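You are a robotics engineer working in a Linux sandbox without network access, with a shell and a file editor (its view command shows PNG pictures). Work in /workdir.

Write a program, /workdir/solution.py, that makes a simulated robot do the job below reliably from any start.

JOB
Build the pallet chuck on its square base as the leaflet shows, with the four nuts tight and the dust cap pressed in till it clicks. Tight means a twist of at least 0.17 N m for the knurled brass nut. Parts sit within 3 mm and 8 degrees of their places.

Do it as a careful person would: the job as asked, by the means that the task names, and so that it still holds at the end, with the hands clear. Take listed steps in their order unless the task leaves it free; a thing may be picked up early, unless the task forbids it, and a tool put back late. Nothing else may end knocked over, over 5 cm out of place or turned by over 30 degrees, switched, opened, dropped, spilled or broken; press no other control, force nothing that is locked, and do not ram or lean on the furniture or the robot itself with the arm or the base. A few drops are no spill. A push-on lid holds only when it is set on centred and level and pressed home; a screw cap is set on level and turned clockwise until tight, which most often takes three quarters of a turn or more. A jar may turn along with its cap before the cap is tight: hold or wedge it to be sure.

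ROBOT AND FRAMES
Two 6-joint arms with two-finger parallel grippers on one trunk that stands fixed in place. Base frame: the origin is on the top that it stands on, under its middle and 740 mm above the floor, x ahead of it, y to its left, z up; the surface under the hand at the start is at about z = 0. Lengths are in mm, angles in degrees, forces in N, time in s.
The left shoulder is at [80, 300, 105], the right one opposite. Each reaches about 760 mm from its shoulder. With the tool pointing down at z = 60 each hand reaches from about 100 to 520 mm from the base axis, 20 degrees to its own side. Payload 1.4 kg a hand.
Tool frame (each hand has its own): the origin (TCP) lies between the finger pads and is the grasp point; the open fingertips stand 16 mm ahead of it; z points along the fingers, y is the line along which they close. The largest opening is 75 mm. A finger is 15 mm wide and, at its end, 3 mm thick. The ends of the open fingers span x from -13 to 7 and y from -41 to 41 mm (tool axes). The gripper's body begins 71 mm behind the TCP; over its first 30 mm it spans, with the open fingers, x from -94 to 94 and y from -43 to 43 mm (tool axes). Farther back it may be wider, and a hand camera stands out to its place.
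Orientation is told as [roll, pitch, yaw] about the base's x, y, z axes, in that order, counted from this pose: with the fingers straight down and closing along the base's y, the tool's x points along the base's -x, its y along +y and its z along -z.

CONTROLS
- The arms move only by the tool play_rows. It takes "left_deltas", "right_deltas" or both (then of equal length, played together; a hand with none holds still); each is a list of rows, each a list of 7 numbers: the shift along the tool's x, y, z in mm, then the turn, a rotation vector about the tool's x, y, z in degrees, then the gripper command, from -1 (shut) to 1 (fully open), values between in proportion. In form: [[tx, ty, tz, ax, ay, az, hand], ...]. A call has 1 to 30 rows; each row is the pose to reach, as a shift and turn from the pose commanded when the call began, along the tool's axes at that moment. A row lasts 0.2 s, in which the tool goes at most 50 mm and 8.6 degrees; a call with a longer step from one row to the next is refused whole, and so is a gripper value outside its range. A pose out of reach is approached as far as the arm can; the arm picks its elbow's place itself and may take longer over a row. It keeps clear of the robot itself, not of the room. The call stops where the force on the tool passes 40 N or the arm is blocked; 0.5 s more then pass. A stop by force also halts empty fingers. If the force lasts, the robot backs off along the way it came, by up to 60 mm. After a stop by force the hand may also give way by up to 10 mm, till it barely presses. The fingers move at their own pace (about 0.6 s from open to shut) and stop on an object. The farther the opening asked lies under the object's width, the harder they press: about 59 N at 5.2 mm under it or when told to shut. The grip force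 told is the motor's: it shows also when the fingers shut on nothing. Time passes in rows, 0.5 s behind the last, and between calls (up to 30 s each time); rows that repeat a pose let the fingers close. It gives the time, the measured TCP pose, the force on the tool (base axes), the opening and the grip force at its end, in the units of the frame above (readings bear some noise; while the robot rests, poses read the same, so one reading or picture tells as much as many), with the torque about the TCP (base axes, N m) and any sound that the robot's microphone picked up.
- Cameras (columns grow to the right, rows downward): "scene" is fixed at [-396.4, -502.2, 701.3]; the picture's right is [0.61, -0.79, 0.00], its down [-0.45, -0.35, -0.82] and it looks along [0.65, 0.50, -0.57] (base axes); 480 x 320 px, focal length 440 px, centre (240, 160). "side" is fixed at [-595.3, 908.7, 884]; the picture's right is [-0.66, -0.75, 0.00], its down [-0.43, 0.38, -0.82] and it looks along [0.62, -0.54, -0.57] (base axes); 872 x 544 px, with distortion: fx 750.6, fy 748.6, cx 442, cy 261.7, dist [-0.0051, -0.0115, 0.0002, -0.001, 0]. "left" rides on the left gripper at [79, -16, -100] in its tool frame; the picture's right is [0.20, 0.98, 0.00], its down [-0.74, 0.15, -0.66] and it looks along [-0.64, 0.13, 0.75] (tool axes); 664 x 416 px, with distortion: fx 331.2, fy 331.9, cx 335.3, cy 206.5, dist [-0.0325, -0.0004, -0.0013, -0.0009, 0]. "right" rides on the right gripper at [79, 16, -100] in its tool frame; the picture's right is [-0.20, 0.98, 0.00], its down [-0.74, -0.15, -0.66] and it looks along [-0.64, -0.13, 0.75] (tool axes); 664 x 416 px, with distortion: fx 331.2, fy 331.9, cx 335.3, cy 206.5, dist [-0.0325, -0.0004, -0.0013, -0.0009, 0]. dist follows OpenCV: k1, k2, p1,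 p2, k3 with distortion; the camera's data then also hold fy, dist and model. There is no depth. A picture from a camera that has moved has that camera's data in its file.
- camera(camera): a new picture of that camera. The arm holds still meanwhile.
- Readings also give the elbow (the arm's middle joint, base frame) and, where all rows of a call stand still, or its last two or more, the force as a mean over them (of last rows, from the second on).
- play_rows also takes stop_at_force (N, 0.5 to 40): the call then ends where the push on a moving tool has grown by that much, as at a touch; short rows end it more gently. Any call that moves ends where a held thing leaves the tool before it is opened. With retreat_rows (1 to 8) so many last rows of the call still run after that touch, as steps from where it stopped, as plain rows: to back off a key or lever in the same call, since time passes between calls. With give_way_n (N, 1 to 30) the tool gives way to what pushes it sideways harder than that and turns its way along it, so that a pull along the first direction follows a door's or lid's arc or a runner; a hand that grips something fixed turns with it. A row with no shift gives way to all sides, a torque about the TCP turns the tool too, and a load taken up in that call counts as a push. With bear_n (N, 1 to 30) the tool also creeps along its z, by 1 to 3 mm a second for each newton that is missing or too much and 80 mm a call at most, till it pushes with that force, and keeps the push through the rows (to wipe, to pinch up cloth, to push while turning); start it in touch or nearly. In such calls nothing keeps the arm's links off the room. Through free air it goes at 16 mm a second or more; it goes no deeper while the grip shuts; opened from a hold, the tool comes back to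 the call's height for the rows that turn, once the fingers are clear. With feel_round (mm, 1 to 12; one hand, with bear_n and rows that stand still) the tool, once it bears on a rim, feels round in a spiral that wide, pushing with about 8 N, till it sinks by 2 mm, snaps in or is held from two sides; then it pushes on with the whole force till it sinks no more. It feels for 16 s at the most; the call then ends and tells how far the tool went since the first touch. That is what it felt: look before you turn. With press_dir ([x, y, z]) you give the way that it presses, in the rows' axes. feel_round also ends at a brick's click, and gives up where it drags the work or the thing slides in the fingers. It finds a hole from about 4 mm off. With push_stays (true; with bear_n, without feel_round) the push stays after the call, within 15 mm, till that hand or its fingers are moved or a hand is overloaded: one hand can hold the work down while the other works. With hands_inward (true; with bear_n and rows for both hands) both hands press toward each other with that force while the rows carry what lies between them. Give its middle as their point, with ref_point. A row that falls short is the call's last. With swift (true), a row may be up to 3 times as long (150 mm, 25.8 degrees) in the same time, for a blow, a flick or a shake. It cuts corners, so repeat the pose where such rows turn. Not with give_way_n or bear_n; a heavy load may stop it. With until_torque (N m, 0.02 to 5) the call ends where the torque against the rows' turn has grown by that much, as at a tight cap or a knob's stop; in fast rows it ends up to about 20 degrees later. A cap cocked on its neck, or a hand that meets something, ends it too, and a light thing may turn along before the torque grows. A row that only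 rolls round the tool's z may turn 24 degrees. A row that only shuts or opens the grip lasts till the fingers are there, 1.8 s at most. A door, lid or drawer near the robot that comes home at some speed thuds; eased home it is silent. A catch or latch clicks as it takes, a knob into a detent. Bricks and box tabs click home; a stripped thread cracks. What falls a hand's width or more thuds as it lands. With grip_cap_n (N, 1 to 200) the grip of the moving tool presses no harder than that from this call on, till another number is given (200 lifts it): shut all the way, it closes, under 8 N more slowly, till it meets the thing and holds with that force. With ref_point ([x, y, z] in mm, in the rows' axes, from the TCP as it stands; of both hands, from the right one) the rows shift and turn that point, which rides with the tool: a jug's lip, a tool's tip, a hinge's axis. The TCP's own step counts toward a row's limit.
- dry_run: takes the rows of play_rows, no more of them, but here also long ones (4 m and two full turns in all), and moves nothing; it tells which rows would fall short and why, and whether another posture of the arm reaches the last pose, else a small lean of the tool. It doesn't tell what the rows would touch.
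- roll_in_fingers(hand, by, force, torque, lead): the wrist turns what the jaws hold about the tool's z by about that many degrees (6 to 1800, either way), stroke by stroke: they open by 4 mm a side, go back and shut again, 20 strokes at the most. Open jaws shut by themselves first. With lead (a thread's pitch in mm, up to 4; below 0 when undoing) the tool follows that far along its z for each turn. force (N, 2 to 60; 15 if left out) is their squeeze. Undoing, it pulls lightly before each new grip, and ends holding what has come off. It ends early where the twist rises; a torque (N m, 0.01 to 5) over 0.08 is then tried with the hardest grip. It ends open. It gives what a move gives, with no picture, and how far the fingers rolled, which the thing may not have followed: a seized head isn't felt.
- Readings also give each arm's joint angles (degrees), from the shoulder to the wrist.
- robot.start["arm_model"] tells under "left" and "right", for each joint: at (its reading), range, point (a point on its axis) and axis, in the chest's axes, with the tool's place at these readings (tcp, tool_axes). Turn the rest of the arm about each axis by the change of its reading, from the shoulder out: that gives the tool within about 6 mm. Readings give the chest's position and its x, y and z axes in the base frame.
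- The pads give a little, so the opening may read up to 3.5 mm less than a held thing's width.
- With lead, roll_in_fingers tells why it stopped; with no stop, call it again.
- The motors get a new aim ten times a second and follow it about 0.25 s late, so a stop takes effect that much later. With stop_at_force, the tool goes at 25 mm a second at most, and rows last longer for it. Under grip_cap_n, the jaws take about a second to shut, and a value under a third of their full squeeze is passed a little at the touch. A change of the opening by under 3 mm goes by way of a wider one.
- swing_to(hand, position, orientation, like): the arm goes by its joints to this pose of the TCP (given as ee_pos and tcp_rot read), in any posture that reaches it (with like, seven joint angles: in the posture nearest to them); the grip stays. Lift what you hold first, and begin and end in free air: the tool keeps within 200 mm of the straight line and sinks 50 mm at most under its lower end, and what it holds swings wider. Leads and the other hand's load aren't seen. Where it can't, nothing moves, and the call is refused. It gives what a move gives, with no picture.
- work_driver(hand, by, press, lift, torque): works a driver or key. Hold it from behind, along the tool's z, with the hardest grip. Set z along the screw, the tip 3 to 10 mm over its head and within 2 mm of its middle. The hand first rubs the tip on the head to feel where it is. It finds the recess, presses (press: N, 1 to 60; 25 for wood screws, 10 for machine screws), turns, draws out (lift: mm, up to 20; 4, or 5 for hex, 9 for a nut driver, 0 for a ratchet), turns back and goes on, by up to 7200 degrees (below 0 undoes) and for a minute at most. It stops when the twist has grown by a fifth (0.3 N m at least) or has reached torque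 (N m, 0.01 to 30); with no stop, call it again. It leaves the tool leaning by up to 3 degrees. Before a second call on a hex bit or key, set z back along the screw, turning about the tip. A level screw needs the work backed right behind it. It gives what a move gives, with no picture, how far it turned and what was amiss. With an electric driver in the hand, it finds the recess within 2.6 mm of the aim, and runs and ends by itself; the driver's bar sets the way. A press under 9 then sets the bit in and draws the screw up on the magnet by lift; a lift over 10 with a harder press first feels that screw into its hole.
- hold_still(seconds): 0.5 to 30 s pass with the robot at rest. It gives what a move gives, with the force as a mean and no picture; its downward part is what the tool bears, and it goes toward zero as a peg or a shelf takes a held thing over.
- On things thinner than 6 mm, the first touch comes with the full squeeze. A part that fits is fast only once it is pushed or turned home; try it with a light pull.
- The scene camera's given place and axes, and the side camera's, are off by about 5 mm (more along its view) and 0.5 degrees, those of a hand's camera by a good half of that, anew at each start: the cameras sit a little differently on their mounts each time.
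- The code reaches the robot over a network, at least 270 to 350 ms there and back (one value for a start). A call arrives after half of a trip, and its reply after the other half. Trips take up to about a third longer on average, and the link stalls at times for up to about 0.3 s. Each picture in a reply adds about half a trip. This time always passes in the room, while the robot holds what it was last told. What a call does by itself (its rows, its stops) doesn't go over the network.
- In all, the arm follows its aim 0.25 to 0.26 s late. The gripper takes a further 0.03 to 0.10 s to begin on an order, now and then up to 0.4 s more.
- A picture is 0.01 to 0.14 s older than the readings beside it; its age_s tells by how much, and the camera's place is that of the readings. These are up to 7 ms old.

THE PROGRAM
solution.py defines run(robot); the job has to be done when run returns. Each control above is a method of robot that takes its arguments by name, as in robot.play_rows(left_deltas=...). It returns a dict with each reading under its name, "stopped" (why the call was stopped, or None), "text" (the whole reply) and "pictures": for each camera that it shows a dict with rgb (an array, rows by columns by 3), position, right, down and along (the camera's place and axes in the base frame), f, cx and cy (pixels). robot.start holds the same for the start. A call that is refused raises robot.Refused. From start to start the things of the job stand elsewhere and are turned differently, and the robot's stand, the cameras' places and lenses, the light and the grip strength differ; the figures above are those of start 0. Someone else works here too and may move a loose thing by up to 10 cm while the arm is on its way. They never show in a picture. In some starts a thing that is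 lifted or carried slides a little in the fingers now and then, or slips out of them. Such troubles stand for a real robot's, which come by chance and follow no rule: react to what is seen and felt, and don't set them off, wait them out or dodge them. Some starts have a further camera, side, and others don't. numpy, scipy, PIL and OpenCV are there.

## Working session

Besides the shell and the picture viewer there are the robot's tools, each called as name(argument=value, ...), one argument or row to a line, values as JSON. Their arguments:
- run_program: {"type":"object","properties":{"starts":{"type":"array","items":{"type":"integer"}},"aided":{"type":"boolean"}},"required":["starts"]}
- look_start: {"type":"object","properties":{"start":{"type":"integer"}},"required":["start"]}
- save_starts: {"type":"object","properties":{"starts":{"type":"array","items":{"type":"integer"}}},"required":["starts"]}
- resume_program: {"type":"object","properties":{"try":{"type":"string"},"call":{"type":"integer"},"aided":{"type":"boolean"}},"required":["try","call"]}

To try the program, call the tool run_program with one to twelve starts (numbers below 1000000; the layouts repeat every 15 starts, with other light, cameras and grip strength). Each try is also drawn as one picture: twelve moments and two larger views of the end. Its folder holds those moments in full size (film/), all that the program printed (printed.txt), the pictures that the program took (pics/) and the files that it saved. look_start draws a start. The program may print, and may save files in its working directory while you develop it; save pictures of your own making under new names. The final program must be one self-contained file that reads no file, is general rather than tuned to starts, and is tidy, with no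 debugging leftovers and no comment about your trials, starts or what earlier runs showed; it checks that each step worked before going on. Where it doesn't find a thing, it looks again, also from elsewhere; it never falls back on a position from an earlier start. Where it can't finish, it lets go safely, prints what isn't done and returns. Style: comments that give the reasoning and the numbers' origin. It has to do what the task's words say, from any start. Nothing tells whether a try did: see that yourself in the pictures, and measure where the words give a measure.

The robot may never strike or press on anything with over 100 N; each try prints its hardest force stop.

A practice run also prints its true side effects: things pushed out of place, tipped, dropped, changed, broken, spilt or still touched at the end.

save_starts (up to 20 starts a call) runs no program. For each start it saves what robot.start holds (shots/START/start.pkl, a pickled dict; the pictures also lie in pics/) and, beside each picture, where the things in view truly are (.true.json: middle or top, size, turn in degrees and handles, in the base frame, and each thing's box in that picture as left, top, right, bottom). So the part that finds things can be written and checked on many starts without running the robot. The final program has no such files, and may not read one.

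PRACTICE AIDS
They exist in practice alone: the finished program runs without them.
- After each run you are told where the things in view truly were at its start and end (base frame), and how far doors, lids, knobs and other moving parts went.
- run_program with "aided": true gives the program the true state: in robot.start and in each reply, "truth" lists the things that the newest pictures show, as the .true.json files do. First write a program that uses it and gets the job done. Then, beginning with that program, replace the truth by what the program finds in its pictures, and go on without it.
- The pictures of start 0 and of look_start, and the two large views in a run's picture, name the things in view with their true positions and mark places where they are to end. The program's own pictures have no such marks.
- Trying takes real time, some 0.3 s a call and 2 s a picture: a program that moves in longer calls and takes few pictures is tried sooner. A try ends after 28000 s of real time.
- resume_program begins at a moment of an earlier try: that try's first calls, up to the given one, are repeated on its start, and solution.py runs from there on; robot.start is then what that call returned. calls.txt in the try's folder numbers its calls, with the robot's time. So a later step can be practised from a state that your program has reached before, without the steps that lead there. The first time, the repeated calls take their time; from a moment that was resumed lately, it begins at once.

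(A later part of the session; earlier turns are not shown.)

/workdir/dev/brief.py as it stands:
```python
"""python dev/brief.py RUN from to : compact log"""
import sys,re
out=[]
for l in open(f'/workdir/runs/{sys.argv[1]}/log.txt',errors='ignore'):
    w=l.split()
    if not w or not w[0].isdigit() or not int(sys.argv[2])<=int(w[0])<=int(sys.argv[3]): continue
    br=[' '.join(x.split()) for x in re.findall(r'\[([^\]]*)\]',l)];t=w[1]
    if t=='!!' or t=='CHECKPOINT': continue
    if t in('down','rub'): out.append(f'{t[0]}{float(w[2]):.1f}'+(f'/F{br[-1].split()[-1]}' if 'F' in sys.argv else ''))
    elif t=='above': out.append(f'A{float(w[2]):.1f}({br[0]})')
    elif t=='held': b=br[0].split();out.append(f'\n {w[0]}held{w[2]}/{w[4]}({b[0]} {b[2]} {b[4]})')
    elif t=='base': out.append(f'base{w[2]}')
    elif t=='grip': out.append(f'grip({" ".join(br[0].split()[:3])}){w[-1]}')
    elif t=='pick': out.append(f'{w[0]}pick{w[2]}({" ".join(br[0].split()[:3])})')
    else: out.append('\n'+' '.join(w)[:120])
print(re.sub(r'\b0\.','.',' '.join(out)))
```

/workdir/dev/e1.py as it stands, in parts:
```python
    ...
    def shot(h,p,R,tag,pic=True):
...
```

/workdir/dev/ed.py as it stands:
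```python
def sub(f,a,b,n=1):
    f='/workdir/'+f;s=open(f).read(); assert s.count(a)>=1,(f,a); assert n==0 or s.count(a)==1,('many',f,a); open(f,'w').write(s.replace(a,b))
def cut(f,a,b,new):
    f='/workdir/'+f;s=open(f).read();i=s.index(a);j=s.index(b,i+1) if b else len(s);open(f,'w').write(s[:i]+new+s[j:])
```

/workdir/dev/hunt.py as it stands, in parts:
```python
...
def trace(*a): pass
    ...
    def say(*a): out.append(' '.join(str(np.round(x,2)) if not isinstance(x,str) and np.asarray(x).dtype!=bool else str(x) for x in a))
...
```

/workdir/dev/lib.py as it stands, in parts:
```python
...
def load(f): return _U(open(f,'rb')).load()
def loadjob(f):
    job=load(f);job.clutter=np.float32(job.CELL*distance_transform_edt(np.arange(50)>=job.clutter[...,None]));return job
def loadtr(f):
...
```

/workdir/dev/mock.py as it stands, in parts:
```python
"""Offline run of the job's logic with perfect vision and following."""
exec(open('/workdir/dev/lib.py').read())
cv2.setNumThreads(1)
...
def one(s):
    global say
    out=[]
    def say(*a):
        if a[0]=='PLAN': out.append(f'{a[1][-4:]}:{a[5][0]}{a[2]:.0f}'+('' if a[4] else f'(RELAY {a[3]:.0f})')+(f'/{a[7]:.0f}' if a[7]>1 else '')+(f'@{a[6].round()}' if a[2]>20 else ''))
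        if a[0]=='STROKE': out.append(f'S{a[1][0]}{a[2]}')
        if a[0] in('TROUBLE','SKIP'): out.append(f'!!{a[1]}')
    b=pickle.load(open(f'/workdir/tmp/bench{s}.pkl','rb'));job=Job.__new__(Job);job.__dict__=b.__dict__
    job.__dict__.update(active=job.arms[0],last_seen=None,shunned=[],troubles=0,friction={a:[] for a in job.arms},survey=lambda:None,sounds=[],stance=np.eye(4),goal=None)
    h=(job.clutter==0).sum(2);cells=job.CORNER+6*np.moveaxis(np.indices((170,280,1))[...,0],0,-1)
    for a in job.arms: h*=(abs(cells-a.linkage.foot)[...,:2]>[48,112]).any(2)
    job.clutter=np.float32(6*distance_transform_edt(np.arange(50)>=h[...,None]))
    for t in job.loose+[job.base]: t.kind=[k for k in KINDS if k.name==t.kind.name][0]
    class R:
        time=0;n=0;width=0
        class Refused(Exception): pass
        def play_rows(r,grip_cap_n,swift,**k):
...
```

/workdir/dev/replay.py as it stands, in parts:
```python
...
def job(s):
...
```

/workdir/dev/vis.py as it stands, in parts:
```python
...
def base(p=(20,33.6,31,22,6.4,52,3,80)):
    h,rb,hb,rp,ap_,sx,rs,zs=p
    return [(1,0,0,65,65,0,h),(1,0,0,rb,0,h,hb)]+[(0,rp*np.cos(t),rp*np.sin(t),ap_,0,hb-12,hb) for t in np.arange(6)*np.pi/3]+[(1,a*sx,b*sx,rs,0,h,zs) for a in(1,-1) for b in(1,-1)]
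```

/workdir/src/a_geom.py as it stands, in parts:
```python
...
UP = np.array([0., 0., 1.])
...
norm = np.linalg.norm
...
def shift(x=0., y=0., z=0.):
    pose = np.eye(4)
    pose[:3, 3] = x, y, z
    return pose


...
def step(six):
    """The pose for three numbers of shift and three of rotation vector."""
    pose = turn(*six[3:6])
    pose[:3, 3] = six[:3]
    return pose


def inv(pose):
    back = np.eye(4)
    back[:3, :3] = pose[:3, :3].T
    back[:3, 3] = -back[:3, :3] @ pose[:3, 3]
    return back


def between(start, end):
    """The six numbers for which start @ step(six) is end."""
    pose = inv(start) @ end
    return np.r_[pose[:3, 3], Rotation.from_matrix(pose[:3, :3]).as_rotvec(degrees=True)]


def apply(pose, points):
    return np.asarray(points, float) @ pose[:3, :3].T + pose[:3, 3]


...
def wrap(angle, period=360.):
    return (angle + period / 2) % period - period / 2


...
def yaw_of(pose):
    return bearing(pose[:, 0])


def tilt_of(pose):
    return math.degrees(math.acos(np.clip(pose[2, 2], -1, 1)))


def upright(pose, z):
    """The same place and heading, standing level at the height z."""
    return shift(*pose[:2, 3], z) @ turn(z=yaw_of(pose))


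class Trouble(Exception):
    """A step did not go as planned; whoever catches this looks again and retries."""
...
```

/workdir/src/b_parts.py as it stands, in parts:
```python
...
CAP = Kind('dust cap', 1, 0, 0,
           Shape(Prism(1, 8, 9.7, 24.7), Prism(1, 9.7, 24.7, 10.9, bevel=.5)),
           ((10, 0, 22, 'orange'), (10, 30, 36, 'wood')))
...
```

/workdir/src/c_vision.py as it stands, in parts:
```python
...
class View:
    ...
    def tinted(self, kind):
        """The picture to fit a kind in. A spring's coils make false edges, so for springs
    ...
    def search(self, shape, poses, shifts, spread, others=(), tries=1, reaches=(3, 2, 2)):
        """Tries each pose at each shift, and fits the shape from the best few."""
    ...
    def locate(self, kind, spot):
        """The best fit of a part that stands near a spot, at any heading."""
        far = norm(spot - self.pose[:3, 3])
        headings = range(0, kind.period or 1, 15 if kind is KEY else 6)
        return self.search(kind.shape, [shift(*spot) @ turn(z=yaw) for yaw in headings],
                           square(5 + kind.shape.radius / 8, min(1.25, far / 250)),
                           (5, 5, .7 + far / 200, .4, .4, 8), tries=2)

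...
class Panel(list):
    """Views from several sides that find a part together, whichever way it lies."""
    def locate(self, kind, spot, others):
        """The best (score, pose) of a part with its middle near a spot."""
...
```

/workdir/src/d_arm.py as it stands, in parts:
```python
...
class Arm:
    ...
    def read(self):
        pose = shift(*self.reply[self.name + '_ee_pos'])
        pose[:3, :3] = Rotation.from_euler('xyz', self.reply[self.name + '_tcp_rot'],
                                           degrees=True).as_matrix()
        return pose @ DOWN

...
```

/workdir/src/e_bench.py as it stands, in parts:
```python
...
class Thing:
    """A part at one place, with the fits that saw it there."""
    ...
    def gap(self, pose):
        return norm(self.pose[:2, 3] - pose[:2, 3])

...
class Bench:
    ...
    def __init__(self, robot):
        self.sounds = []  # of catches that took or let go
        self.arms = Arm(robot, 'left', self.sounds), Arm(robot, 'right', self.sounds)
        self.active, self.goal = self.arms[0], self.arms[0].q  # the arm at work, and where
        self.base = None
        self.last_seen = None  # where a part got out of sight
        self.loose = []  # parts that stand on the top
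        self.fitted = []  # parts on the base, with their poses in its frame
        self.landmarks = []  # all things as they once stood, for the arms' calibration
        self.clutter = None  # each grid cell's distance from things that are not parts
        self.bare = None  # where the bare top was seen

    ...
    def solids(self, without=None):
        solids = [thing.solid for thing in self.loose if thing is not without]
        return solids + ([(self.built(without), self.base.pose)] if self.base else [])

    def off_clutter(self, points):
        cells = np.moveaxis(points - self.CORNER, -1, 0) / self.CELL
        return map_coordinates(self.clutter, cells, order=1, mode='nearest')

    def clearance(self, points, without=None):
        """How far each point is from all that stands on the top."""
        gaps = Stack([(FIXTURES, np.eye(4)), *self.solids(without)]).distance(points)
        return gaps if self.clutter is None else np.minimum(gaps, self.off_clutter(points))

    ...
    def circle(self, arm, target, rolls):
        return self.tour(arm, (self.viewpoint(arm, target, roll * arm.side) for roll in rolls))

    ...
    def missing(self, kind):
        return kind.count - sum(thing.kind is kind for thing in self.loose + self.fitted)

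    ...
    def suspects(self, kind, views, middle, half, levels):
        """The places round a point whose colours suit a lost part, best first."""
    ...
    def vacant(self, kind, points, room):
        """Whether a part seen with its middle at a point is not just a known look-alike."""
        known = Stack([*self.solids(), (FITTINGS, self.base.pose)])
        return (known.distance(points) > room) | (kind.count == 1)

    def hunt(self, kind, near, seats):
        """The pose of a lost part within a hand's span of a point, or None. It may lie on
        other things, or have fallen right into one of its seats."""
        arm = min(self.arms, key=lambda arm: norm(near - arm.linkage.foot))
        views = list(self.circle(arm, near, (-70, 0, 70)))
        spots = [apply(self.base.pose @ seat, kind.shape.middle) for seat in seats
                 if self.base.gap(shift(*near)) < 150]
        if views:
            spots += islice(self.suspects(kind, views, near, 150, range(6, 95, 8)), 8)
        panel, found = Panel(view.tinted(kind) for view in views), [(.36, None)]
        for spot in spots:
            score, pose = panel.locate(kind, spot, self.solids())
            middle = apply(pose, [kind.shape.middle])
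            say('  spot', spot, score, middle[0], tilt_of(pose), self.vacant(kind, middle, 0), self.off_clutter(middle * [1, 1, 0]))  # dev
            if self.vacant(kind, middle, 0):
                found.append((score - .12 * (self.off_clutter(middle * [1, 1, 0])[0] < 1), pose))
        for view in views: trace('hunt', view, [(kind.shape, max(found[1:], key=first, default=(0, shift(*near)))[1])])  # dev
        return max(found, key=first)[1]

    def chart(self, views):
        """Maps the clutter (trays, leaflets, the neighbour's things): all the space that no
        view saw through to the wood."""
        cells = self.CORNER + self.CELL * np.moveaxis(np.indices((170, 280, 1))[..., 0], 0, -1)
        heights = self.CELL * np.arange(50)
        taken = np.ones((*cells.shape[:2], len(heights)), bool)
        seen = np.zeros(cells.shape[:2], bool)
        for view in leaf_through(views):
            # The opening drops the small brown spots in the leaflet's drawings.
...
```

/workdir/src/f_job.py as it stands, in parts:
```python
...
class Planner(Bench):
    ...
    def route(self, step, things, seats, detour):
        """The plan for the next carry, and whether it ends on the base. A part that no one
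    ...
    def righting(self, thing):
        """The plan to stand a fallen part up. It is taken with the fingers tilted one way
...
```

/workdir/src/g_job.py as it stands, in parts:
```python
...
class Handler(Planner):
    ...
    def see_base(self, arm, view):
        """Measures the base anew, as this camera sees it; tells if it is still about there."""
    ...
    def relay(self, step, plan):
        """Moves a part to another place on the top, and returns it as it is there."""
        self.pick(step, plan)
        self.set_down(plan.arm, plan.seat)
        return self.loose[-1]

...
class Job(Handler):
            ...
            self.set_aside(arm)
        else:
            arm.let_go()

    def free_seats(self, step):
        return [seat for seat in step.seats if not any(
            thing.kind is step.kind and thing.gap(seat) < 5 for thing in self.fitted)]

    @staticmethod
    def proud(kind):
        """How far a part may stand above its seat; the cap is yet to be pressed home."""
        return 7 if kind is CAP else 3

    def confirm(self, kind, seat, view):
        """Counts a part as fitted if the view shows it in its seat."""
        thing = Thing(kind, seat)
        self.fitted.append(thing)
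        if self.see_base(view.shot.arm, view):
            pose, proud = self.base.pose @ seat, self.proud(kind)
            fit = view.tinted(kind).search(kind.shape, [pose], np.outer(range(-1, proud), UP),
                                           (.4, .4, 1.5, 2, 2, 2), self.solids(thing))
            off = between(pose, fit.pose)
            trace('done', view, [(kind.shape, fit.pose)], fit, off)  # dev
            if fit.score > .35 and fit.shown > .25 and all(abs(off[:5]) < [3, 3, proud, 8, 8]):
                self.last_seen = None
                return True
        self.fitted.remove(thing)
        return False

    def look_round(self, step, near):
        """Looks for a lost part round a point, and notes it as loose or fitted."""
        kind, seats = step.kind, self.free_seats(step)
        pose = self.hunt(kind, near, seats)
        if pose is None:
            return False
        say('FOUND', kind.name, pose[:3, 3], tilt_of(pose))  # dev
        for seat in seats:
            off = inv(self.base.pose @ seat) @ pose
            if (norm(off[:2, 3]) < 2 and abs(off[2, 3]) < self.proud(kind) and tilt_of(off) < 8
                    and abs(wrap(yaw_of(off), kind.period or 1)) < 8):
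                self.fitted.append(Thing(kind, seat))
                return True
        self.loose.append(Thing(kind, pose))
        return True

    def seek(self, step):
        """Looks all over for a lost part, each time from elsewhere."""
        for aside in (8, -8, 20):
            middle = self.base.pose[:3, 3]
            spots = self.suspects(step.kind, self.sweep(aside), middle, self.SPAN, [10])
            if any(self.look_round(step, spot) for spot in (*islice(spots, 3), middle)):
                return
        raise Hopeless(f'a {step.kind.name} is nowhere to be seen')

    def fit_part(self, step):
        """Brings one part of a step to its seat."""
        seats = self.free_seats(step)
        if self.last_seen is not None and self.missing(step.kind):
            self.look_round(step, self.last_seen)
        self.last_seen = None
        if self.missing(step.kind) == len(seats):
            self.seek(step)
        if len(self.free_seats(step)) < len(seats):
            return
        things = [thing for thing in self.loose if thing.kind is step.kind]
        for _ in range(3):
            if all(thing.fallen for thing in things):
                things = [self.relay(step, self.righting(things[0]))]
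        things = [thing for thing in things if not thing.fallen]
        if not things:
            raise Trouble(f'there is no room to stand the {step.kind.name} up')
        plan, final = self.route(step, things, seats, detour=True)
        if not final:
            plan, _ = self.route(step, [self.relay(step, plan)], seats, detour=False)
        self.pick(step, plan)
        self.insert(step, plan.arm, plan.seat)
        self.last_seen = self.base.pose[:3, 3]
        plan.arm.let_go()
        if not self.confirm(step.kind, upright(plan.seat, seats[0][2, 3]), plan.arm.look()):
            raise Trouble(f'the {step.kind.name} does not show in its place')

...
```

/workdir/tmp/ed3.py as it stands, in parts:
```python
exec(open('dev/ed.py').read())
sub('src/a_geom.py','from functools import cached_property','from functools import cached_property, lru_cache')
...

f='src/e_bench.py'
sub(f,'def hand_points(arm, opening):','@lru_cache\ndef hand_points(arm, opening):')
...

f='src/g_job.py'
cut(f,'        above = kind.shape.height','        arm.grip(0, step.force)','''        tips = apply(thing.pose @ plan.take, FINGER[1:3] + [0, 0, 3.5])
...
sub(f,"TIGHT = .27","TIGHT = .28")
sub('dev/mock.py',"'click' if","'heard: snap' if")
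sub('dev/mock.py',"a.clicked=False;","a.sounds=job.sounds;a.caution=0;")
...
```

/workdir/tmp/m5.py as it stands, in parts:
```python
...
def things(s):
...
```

View /workdir/tmp/m.png

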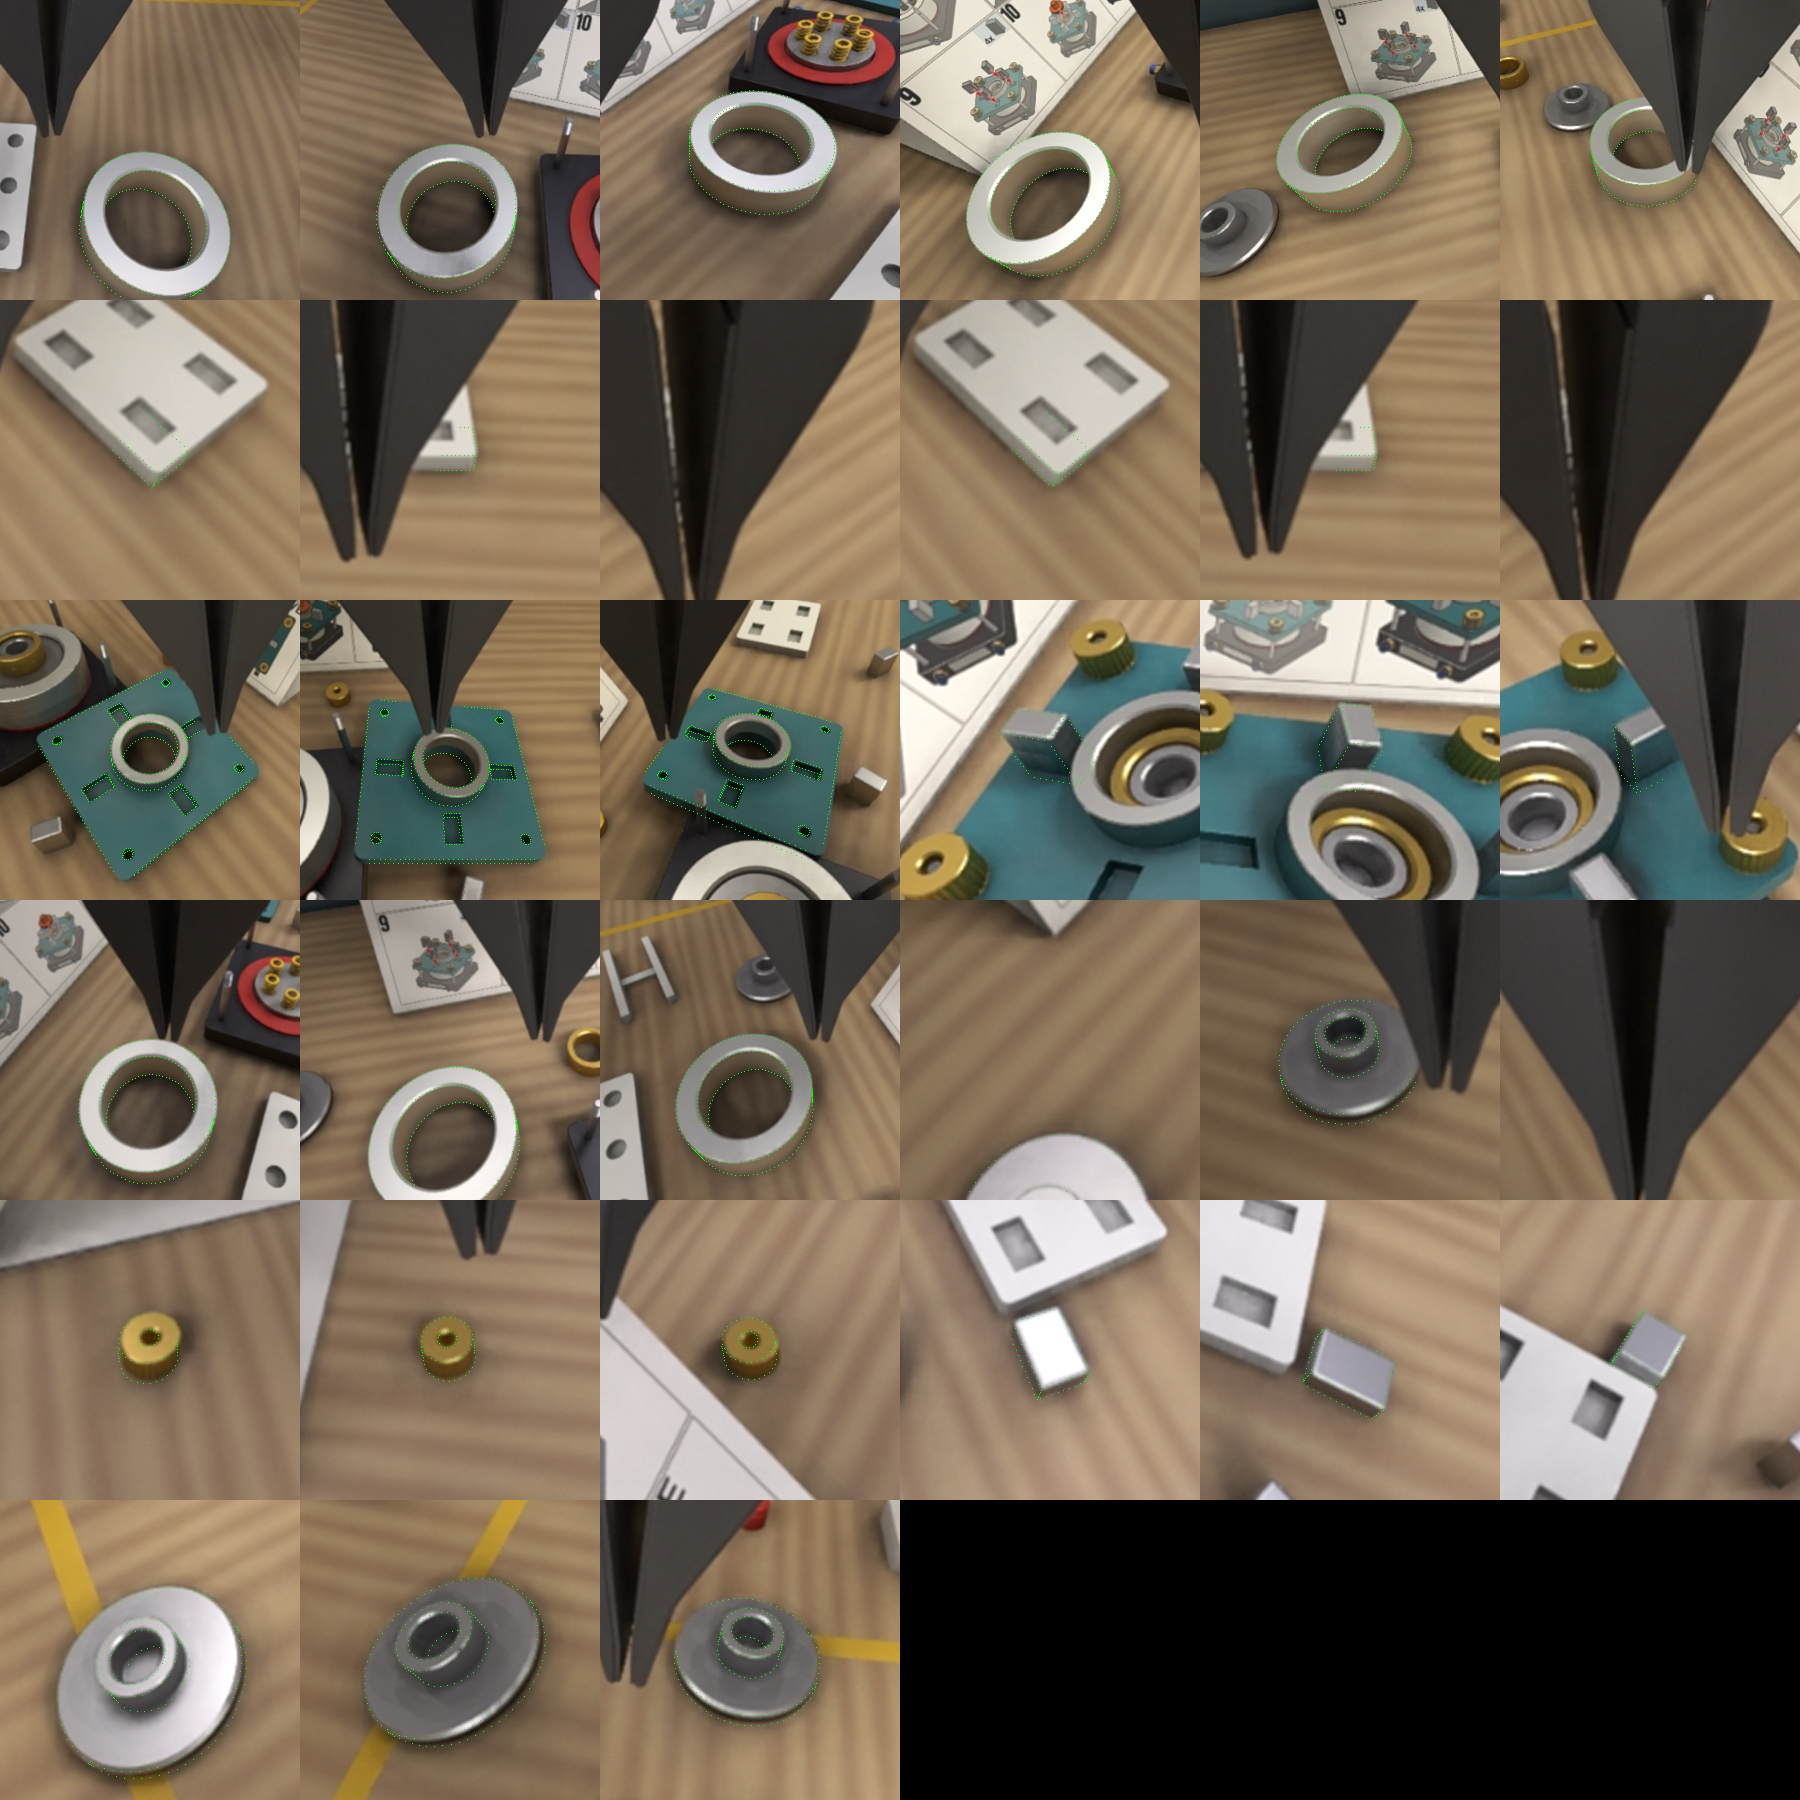

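```bash
cd /workdir && export OMP_NUM_THREADS=1 OPENBLAS_NUM_THREADS=1 && python - <<'E'
exec(open('dev/ed.py').read())
cut('src/e_bench.py','    def hunt(self','    def chart(self','''    def doubt(self, kind, pose):
        """What speaks against a find: a tray's corner fits a key block nearly as well as a
        real one, and chance fits abound among the edges of other things."""
        middle, rims = apply(pose, [kind.shape.middle]), apply(pose, kind.shape.rims[:, :3])
        lowest = min(rims[:, 2].min(), pose[2, 3])
        if lowest < -5 or not self.vacant(kind, middle, 4):
            return 1
        if lowest > 5:  # then it must lie on something
            return .2 if self.clearance(rims).min() < 4 else 1
        return .35 * (self.off_clutter(middle * [1, 1, 0])[0] < 1)

    def hunt(self, kind, near, seats):
        """The pose of a lost part within a hand's span of a point, or None. It may lie on
        other things, or have fallen right into one of its seats."""
        arm = min(self.arms, key=lambda arm: norm(near - arm.linkage.foot))
        views = list(self.circle(arm, near, (-70, 0, 70)))
        spots = [apply(self.base.pose @ seat, kind.shape.middle) for seat in seats
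                 if self.base.gap(shift(*near)) < 150]
        if views:
            spots += islice(self.suspects(kind, views, near, 150, range(6, 95, 8)), 8)
        panel, found = Panel(view.tinted(kind) for view in views), [(.36, None)]
        for spot in spots:
            score, pose = panel.locate(kind, spot, self.solids())
            seated = any(self.sits(kind, pose, seat) for seat in seats)
            found.append((score - (0 if seated else self.doubt(kind, pose)), pose))
            say('  spot', spot, score, found[-1][0], apply(pose, kind.shape.middle), tilt_of(pose))  # dev
            if found[-1][0] > .7:
                break
        for view in views: trace('hunt', view, [(kind.shape, max(found[1:], key=first, default=(0, shift(*near)))[1])])  # dev
        return max(found, key=first)[1]

    def sits(self, kind, pose, seat):
        """Whether a part is within the job's 3 mm and 8 degrees of its seat. The cap may
        stand higher, as it is yet to be pressed home."""
        off = inv(self.base.pose @ seat) @ pose
        return (norm(off[:2, 3]) < 3 and abs(off[2, 3]) < (7 if kind is CAP else 3)
                and tilt_of(off) < 8 and abs(wrap(yaw_of(off), kind.period or 1)) < 8)

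''')
cut('src/g_job.py','    @staticmethod\n    def proud','    def seek(self','''    def confirm(self, kind, seat, view):
        """Counts a part as fitted if the view shows it in its seat."""
        thing = Thing(kind, seat)
        self.fitted.append(thing)
        if self.see_base(view.shot.arm, view):
            fit = view.tinted(kind).search(
                kind.shape, [self.base.pose @ seat], np.outer(range(-1, 3 + 4 * (kind is CAP)), UP),
                (.4, .4, 1.5, 2, 2, 2), self.solids(thing))
            trace('done', view, [(kind.shape, fit.pose)], fit, between(self.base.pose @ seat, fit.pose))  # dev
            if fit.score > .35 and fit.shown > .25 and self.sits(kind, fit.pose, seat):
                self.last_seen = None
                return True
        self.fitted.remove(thing)
        return False

    def look_round(self, step, near):
        """Looks for a lost part round a point, and notes it as loose or fitted."""
        kind, seats = step.kind, self.free_seats(step)
        pose = self.hunt(kind, near, seats)
        if pose is None:
            return False
        say('FOUND', kind.name, pose[:3, 3], tilt_of(pose))  # dev
        seats = [seat for seat in seats if self.sits(kind, pose, seat)]
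        if seats:
            self.fitted.append(Thing(kind, seats[0]))
        else:
            level = pose[2, 3] < 4 and tilt_of(pose) < 6
            self.loose.append(Thing(kind, upright(pose, 0) if level else pose))
        return True

''')
E
time python dev/hunt.py 017_start37:305 017_start38:863 017_start38:931 017_start39:350 017_start40:774 017_start42:450 017_start42:631 017_start42:934 017_start38:752 017_start36:62; python dev/brief.py 017_start42 300 350 | cut -c1-200
```

```text
017_start37:305
  spot [ 530.4 -117.9   54. ] 0.24 0.04 [ 545.91 -117.65   48.4 ] 22.59
  spot [ 329.4 -165.9   78. ] 0.07 -0.13 [ 316.51 -174.2    90.89] 14.16
  spot [ 563.4 -132.9    6. ] 0.23 -0.77 [ 561.88 -119.8    16.78] 12.29
  spot [ 398.4 -105.9   22. ] 0.91 0.91 [ 393.47 -104.43   17.16] 0.12
barrel near [416.4 -39.9   0. ] -> [ 393.45 -104.46    0.16] 4.37
017_start38:863
  spot [ 108.5 -272.9   94. ] 0.19 -0.01 [ 100.14 -268.79   86.6 ] 0.72
  spot [  93.5 -245.9   22. ] 0.28 -0.72 [  91.97 -233.36   27.51] 88.97
  spot [ 243.5 -233.9   22. ] 0.53 0.53 [ 243.22 -232.29   13.23] 1.6
  spot [  93.5 -326.9   54. ] 0.13 -0.07 [ 100.29 -321.04   47.1 ] 89.63
  spot [ 348.5 -308.9   30. ] 0.58 0.38 [ 366.39 -311.49   21.39] 89.86
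  spot [ 108.5 -296.9   86. ] 0.15 -0.85 [ 115.18 -287.9    91.67] 89.83
  spot [  96.5 -260.9   38. ] 0.27 0.07 [  96.05 -252.66   30.  ] 89.99
  spot [ 360.5 -323.9   14. ] 0.69 0.34 [ 371.85 -316.15    5.27] 89.39
key block near [ 243.5 -230.9    0. ] -> [ 243.26 -232.65   -0.06] 5.6
017_start38:931
  spot [  94.1 -245.9   14. ] 0.27 -0.73 [  93.77 -235.94   24.66] 89.64
  spot [ 112.1 -281.9   94. ] 0.18 -0.02 [ 111.37 -276.54   87.27] 94.61
  spot [ 244.1 -233.9   22. ] 0.52 0.52 [ 243.12 -232.42   13.42] 2.28
  spot [  94.1 -320.9   54. ] 0.19 -0.01 [ 101.12 -316.3    44.36] 89.85
  spot [  94.1 -257.9   38. ] 0.28 -0.72 [  96.69 -247.07   31.68] 89.81
  spot [ 358.1 -311.9   22. ] 0.69 0.34 [ 370.58 -316.33    6.6 ] 89.47
  spot [  94.1 -344.9   46. ] 0.15 -0.05 [  92.51 -338.2    39.68] 90.26
  spot [ 370.1 -326.9    6. ] 0.69 0.34 [ 370.61 -316.32    6.58] 89.47
key block near [ 244.1 -230.9    0. ] -> [ 243.09 -232.95    0.13] 5.67
017_start40:774
  spot [380.57 195.66  77.22] 0.49 -0.51 [385.02 196.68  70.38] 86.28
  spot [422.59 147.87  77.12] 0.63 0.43 [424.11 145.78  76.98] 2.2
  spot [524.43 207.68  14.  ] 0.34 0.14 [521.27 209.81  26.34] 91.07
  spot [389.43  75.68  62.  ] 0.3 -0.7 [393.95  82.5   66.19] 82.78
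  spot [374.43 102.68  94.  ] 0.49 -0.51 [374.14 103.81  81.67] 83.58
  spot [416.43 210.68  30.  ] 0.5 0.3 [412.17 206.15  28.46] 89.47
  spot [389.43 213.68  38.  ] 0.39 0.19 [377.69 207.4   26.56] 90.94
  spot [521.43 231.68  14.  ] 0.12 -0.08 [525.57 224.84  22.41] 90.31
  spot [302.43 186.68  86.  ] 0.35 0.15 [308.73 189.07  90.17] 93.2
  spot [368.43 213.68  30.  ] 0.03 -0.17 [361.57 203.07  37.43] 0.14
key block near [377.43 150.68  -0.33] -> [424.39 145.35  63.69] 7.51
017_start39:350
  spot [ 474.1 -281.2    6. ] 0.15 -0.85 [ 473.01 -273.94   13.08] 15.32
  spot [ 375.1 -278.2   22. ] 0.85 0.85 [ 380.8  -281.99   22.93] 9.81
cover near [ 426.1 -317.2    0. ] -> [ 380.77 -279.87   10.71] 12.51
017_start42:631
  spot [ 510.6 -175.2    6. ] 0.74 0.74 [ 508.97 -174.25    6.66] 1.79
nut near [ 507.6 -175.2    0. ] -> [ 509.18 -174.31   -0.34] 0.82
017_start42:934
  spot [  88.5 -263.4    6. ] 0.13 -0.87 [  91.18 -261.25   -0.57] 89.94
  spot [ 211.5 -269.4   30. ] 0.37 -0.63 [ 206.55 -273.92   20.38] 86.03
  spot [ 268.5 -299.4   14. ] 0.76 0.76 [ 267.64 -291.86    7.29] 90.72
key block near [ 238.5 -353.4    0. ] -> [ 266.16 -305.08    7.46] 2.61
017_start42:450
  spot [345.4 388.6   6. ] 0.58 0.58 [344.18 392.29  10.08] 1.15
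  spot [192.4 280.6  70. ] 0.18 -0.82 [188.59 267.07  70.16] 15.6
  spot [408.4 268.6  46. ] 0.18 -0.02 [424.36 256.88  53.01] 14.83
  spot [216.4 430.6   6. ] 0.24 -0.76 [216.03 435.36  -6.13] 9.33
  spot [204.4 280.6  30. ] 0.14 -0.06 [188.04 283.71  39.2 ] 17.97
  spot [447.4 307.6   6. ] 0.09 -0.26 [438.88 296.54  20.56] 15.16
  spot [213.4 475.6   6. ] 0.18 -0.82 [216.44 483.77   8.25] 16.56
  spot [420.4 238.6  14. ] 0.21 -0.14 [436.67 249.75  23.13] 13.63
piston near [342.4 388.6   0. ] -> [344.12 392.53  -2.27] 7.14
017_start36:62
  spot [199.1 431.3  14. ] 0.83 -0.17 [197.87 431.97  13.3 ] 0.81
  spot [184.1 509.3  14. ] 0.12 -0.88 [188.19 514.82   8.92] 23.52
  spot [187.1 356.3  14. ] 0.15 -0.85 [194.46 349.37   5.79] 18.99
  spot [193.1 347.3  70. ] 0.16 -0.84 [196.38 333.63  76.55] 10.92
  spot [127.1 398.3  14. ] 0.1 -0.9 [131.29 386.66   1.88] 23.57
  spot [244.1 368.3   6. ] 0.14 -0.86 [255.29 374.27   2.83] 20.14
  spot [274.1 416.3  14. ] 0.09 -0.91 [270.09 397.59  -2.56] 20.55
  spot [241.1 503.3   6. ] 0.13 0.13 [245.64 512.43  11.16] 9.47
seal near [199.1 434.3   0. ] -> None 8.57
d29.9 r30.3 d30.1 r30.1 d30.0 
305 TROUBLE the spring does not go in [-44.2 6.4 22.5 -26.8 -.3 2.1] 
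 309held0.42/.42(-. -. .2) d-.3 d-1.6 d-1.8 
316 PLAN spring 1.20 1.20 True left [238. 344.3] .00 12 318pick0.79(-2. .7 .1) 320pick0.71(.1 -1.3 -.1) grip(-.1 1. -.7)w11.2 
 327held0.37/.36(-.1 -.1 -.2) 
 329held0.33/.33(-.1 -. -.3) base0.83 
 333held0.33/.33(-.1 -. -.3) base0.81 A33.6(-.2 -.4) d31.9 d27.8 d23.0 d21.1 base0.82 
346 done .78 .82 [ . -. -.6 -.2 .2 -. ] 
346 PLAN spring 2.99 2.99 True left [ 71.9 -61.8] .00 12 
346 TROUBLE the left arm has no clear way [-52. 3. 23.4 -23.1 .4 -50.3] 
347 PLAN spring 4.32 4.32 True right [ 71.9 -61.8] .00 12 350pick0.87(.2 -2.3 .1)multiprocessing.pool.RemoteTraceback: 
"""
Traceback (most recent call last):
  File "/workdir/dev/hunt.py", line 21, in one
    t=min([t for t in job.loose if t.kind is kind],key=lambda t:t.gap(shift(*xy)));job.loose.remove(t)
ValueError: min() iterable argument is empty
"""

The above exception was the direct cause of the following exception:

Traceback (most recent call last):
  File "/workdir/dev/hunt.py", line 33, in <module>
    mont(sum(Pool(2).map(one,sys.argv[1:],1),[]),6)
             ~~~~~~~~~~~^^^^^^^^^^^^^^^^^^^^
ValueError: min() iterable argument is empty

real	0m32.297s
user	0m57.087s
sys	0m0.710s
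```

```bash
cd /workdir && export OMP_NUM_THREADS=1 OPENBLAS_NUM_THREADS=1 && python - <<'E'
exec(open('dev/ed.py').read())
sub('src/e_bench.py','''        if lowest > 5:  # then it must lie on something
            return .2 if self.clearance(rims).min() < 4 else 1
        return .35 * (self.off_clutter(middle * [1, 1, 0])[0] < 1)
''','''        again = 1 + sum(norm(middle - place) < 10 for place in self.finds) / 2
        if lowest > 5:  # then it must lie on something
            return again * (.2 if self.clearance(rims).min() < 4 else .3)
        return again * .35 * (self.off_clutter(middle * [1, 1, 0])[0] < 1)
''')
sub('src/e_bench.py','''        self.last_seen = None  # where a part got out of sight
''','''        self.last_seen = None  # where a part got out of sight
        self.finds = []  # where such parts were found, or seemed to be
''')
cut('src/e_bench.py','    def sits(self','    def chart(self','''    def sits(self, kind, pose, seat):
        """Whether a part is down in its seat, which then centres it; views differ by 3 mm.
        The cap may stand higher, as it is yet to be pressed home."""
        off = inv(self.base.pose @ seat) @ pose
        return (norm(off[:2, 3]) < 4.5 and abs(off[2, 3]) < (7 if kind is CAP else 3)
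                and tilt_of(off) < 8 and abs(wrap(yaw_of(off), kind.period or 1)) < 8)

''')
sub('src/g_job.py','''        seats = [seat for seat in seats if self.sits(kind, pose, seat)]
''','''        self.finds.append(apply(pose, kind.shape.middle))
        seats = [seat for seat in seats if self.sits(kind, pose, seat)]
''')
cut('src/g_job.py','    def fit_part(self','        plan, final = self.route(step, things, seats, detour=True)','''    def standing(self, step):
        """The loose parts of a step that stand upright; if none does, one is stood up."""
        things = [thing for thing in self.loose if thing.kind is step.kind]
        for _ in range(4):
            if not all(thing.fallen for thing in things):
                return [thing for thing in things if not thing.fallen]
            things = [self.relay(step, self.righting(things[0]))]
        raise Trouble(f'there is no room to stand the {step.kind.name} up')

    def fit_part(self, step):
        """Brings one part of a step to its seat."""
        seats = self.free_seats(step)
        if self.last_seen is not None and self.missing(step.kind):
            self.look_round(step, self.last_seen)
        self.last_seen = None
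        if self.missing(step.kind) == len(seats):
            self.seek(step)
        if len(self.free_seats(step)) < len(seats):
            return
''')
sub('src/g_job.py','self.route(step, things, seats, detour=True)','self.route(step, self.standing(step), seats, detour=True)')
sub('dev/mock.py','sounds=[],','sounds=[],finds=[],')
sub('dev/lib.py',"job=load(f);job.clutter","job=load(f);job.__dict__.setdefault('finds',[]);[a.__dict__.setdefault('caution',0) for a in job.arms];job.clutter")
E
cat dev/replay.py; time python dev/replay.py 2>&1 | cut -c1-260
```

```text
exec(open('dev/lib.py').read())
cv2.setNumThreads(1)
S=[int(x) for x in sys.argv[1:]] or [0,2,5,6,7,8,9,10,11,12,13,14]
def say(*a): pass
def job(s):
    st,log,_=pickle.load(open(f'runs/006_start{s}/log.pkl','rb'));t0=time.time()
    class R:
        start=st
        def camera(r,camera): return r.c
    r=R();b=Bench(r);A={a.name:a for a in b.arms}
    def view(l): r.c=l['c'];A[l['h']].note(l['r']);return A[l['h']].look()
    b.sweep=lambda aside:[view(l) for l in log if l['tag']=='survey']
    q={h:[[l for l in log if l['tag']=='base' and l['h']==h][i] for i in(0,1,4,5)] for h in A}
    b.circle=lambda a,*_:(view(l) for l in q[a.name])
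    b.survey();tr=truthposes(st,log);E=[];bad=[]
    for k,T in tr:
        d=min([t.gap(T) for t in [b.base]+b.loose if t.kind is k],default=999);E.append(d)
        if d>5: bad.append((k.name,T[:2,3],round(d)))
    print(s,round(time.time()-t0),len(b.loose),len(tr),[sum(x[0].arm is a for x in b.base.sightings) for a in b.arms],'err',np.median(E).round(1),bad,'few',[(t.kind.name,t.pose[:2,3].round(),len(t.sightings)) for t in b.loose if len(t.sightings)<2],flush=True)
    for a in b.arms: a.robot=None
    del b.sweep,b.circle
    pickle.dump(b,open(f'tmp/bench{s}.pkl','wb'))
    h=(b.clutter==0).sum(2);im=np.dstack([np.where(h>0,np.clip(70+h*4,0,255),0),b.bare*70,h*0]).astype(np.uint8);im=cv2.resize(im,None,fx=2,fy=2,interpolation=0)
    for t in [b.base]+b.loose:
        p=((t.pose[:3,3]-b.CORNER)/3).astype(int);cv2.circle(im,(int(p[1]),int(p[0])),int(t.kind.shape.prisms[0].a/3),(255,255,0) if t.kind is NUT else (255,255,255),1)
    return im[::-1,::-1]
if __name__=='__main__':
    from multiprocessing import Pool
    mont(Pool(2).map(job,S,1),3,labels=S)
0 50 20 17 [6, 4] err 0.8 [] few []
2 51 20 16 [5, 4] err 1.2 [] few []
5 52 20 16 [8, 3] err 2.0 [] few []
6 53 20 16 [7, 3] err 0.5 [] few []
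8 52 20 18 [6, 5] err 0.7 [] few []
7 65 18 16 [0, 5] err 1.4 [('spring', array([397.,  69.]), 7), ('spring', array([457.,  83.]), 6), ('spring', array([516., -22.]), 115), ('barrel', array([416., -39.]), 10), ('piston', array([ 161., -198.]), 999)] few []
9 57 20 16 [2, 6] err 0.9 [] few []
10 51 20 17 [6, 3] err 0.7 [] few []
11 55 20 16 [2, 5] err 1.1 [] few []
12 53 20 17 [6, 4] err 0.8 [] few []
13 55 20 17 [5, 4] err 1.0 [] few []
14 53 20 17 [5, 5] err 2.0 [] few []
real	5m24.293s
user	10m32.390s
sys	0m9.468s
```

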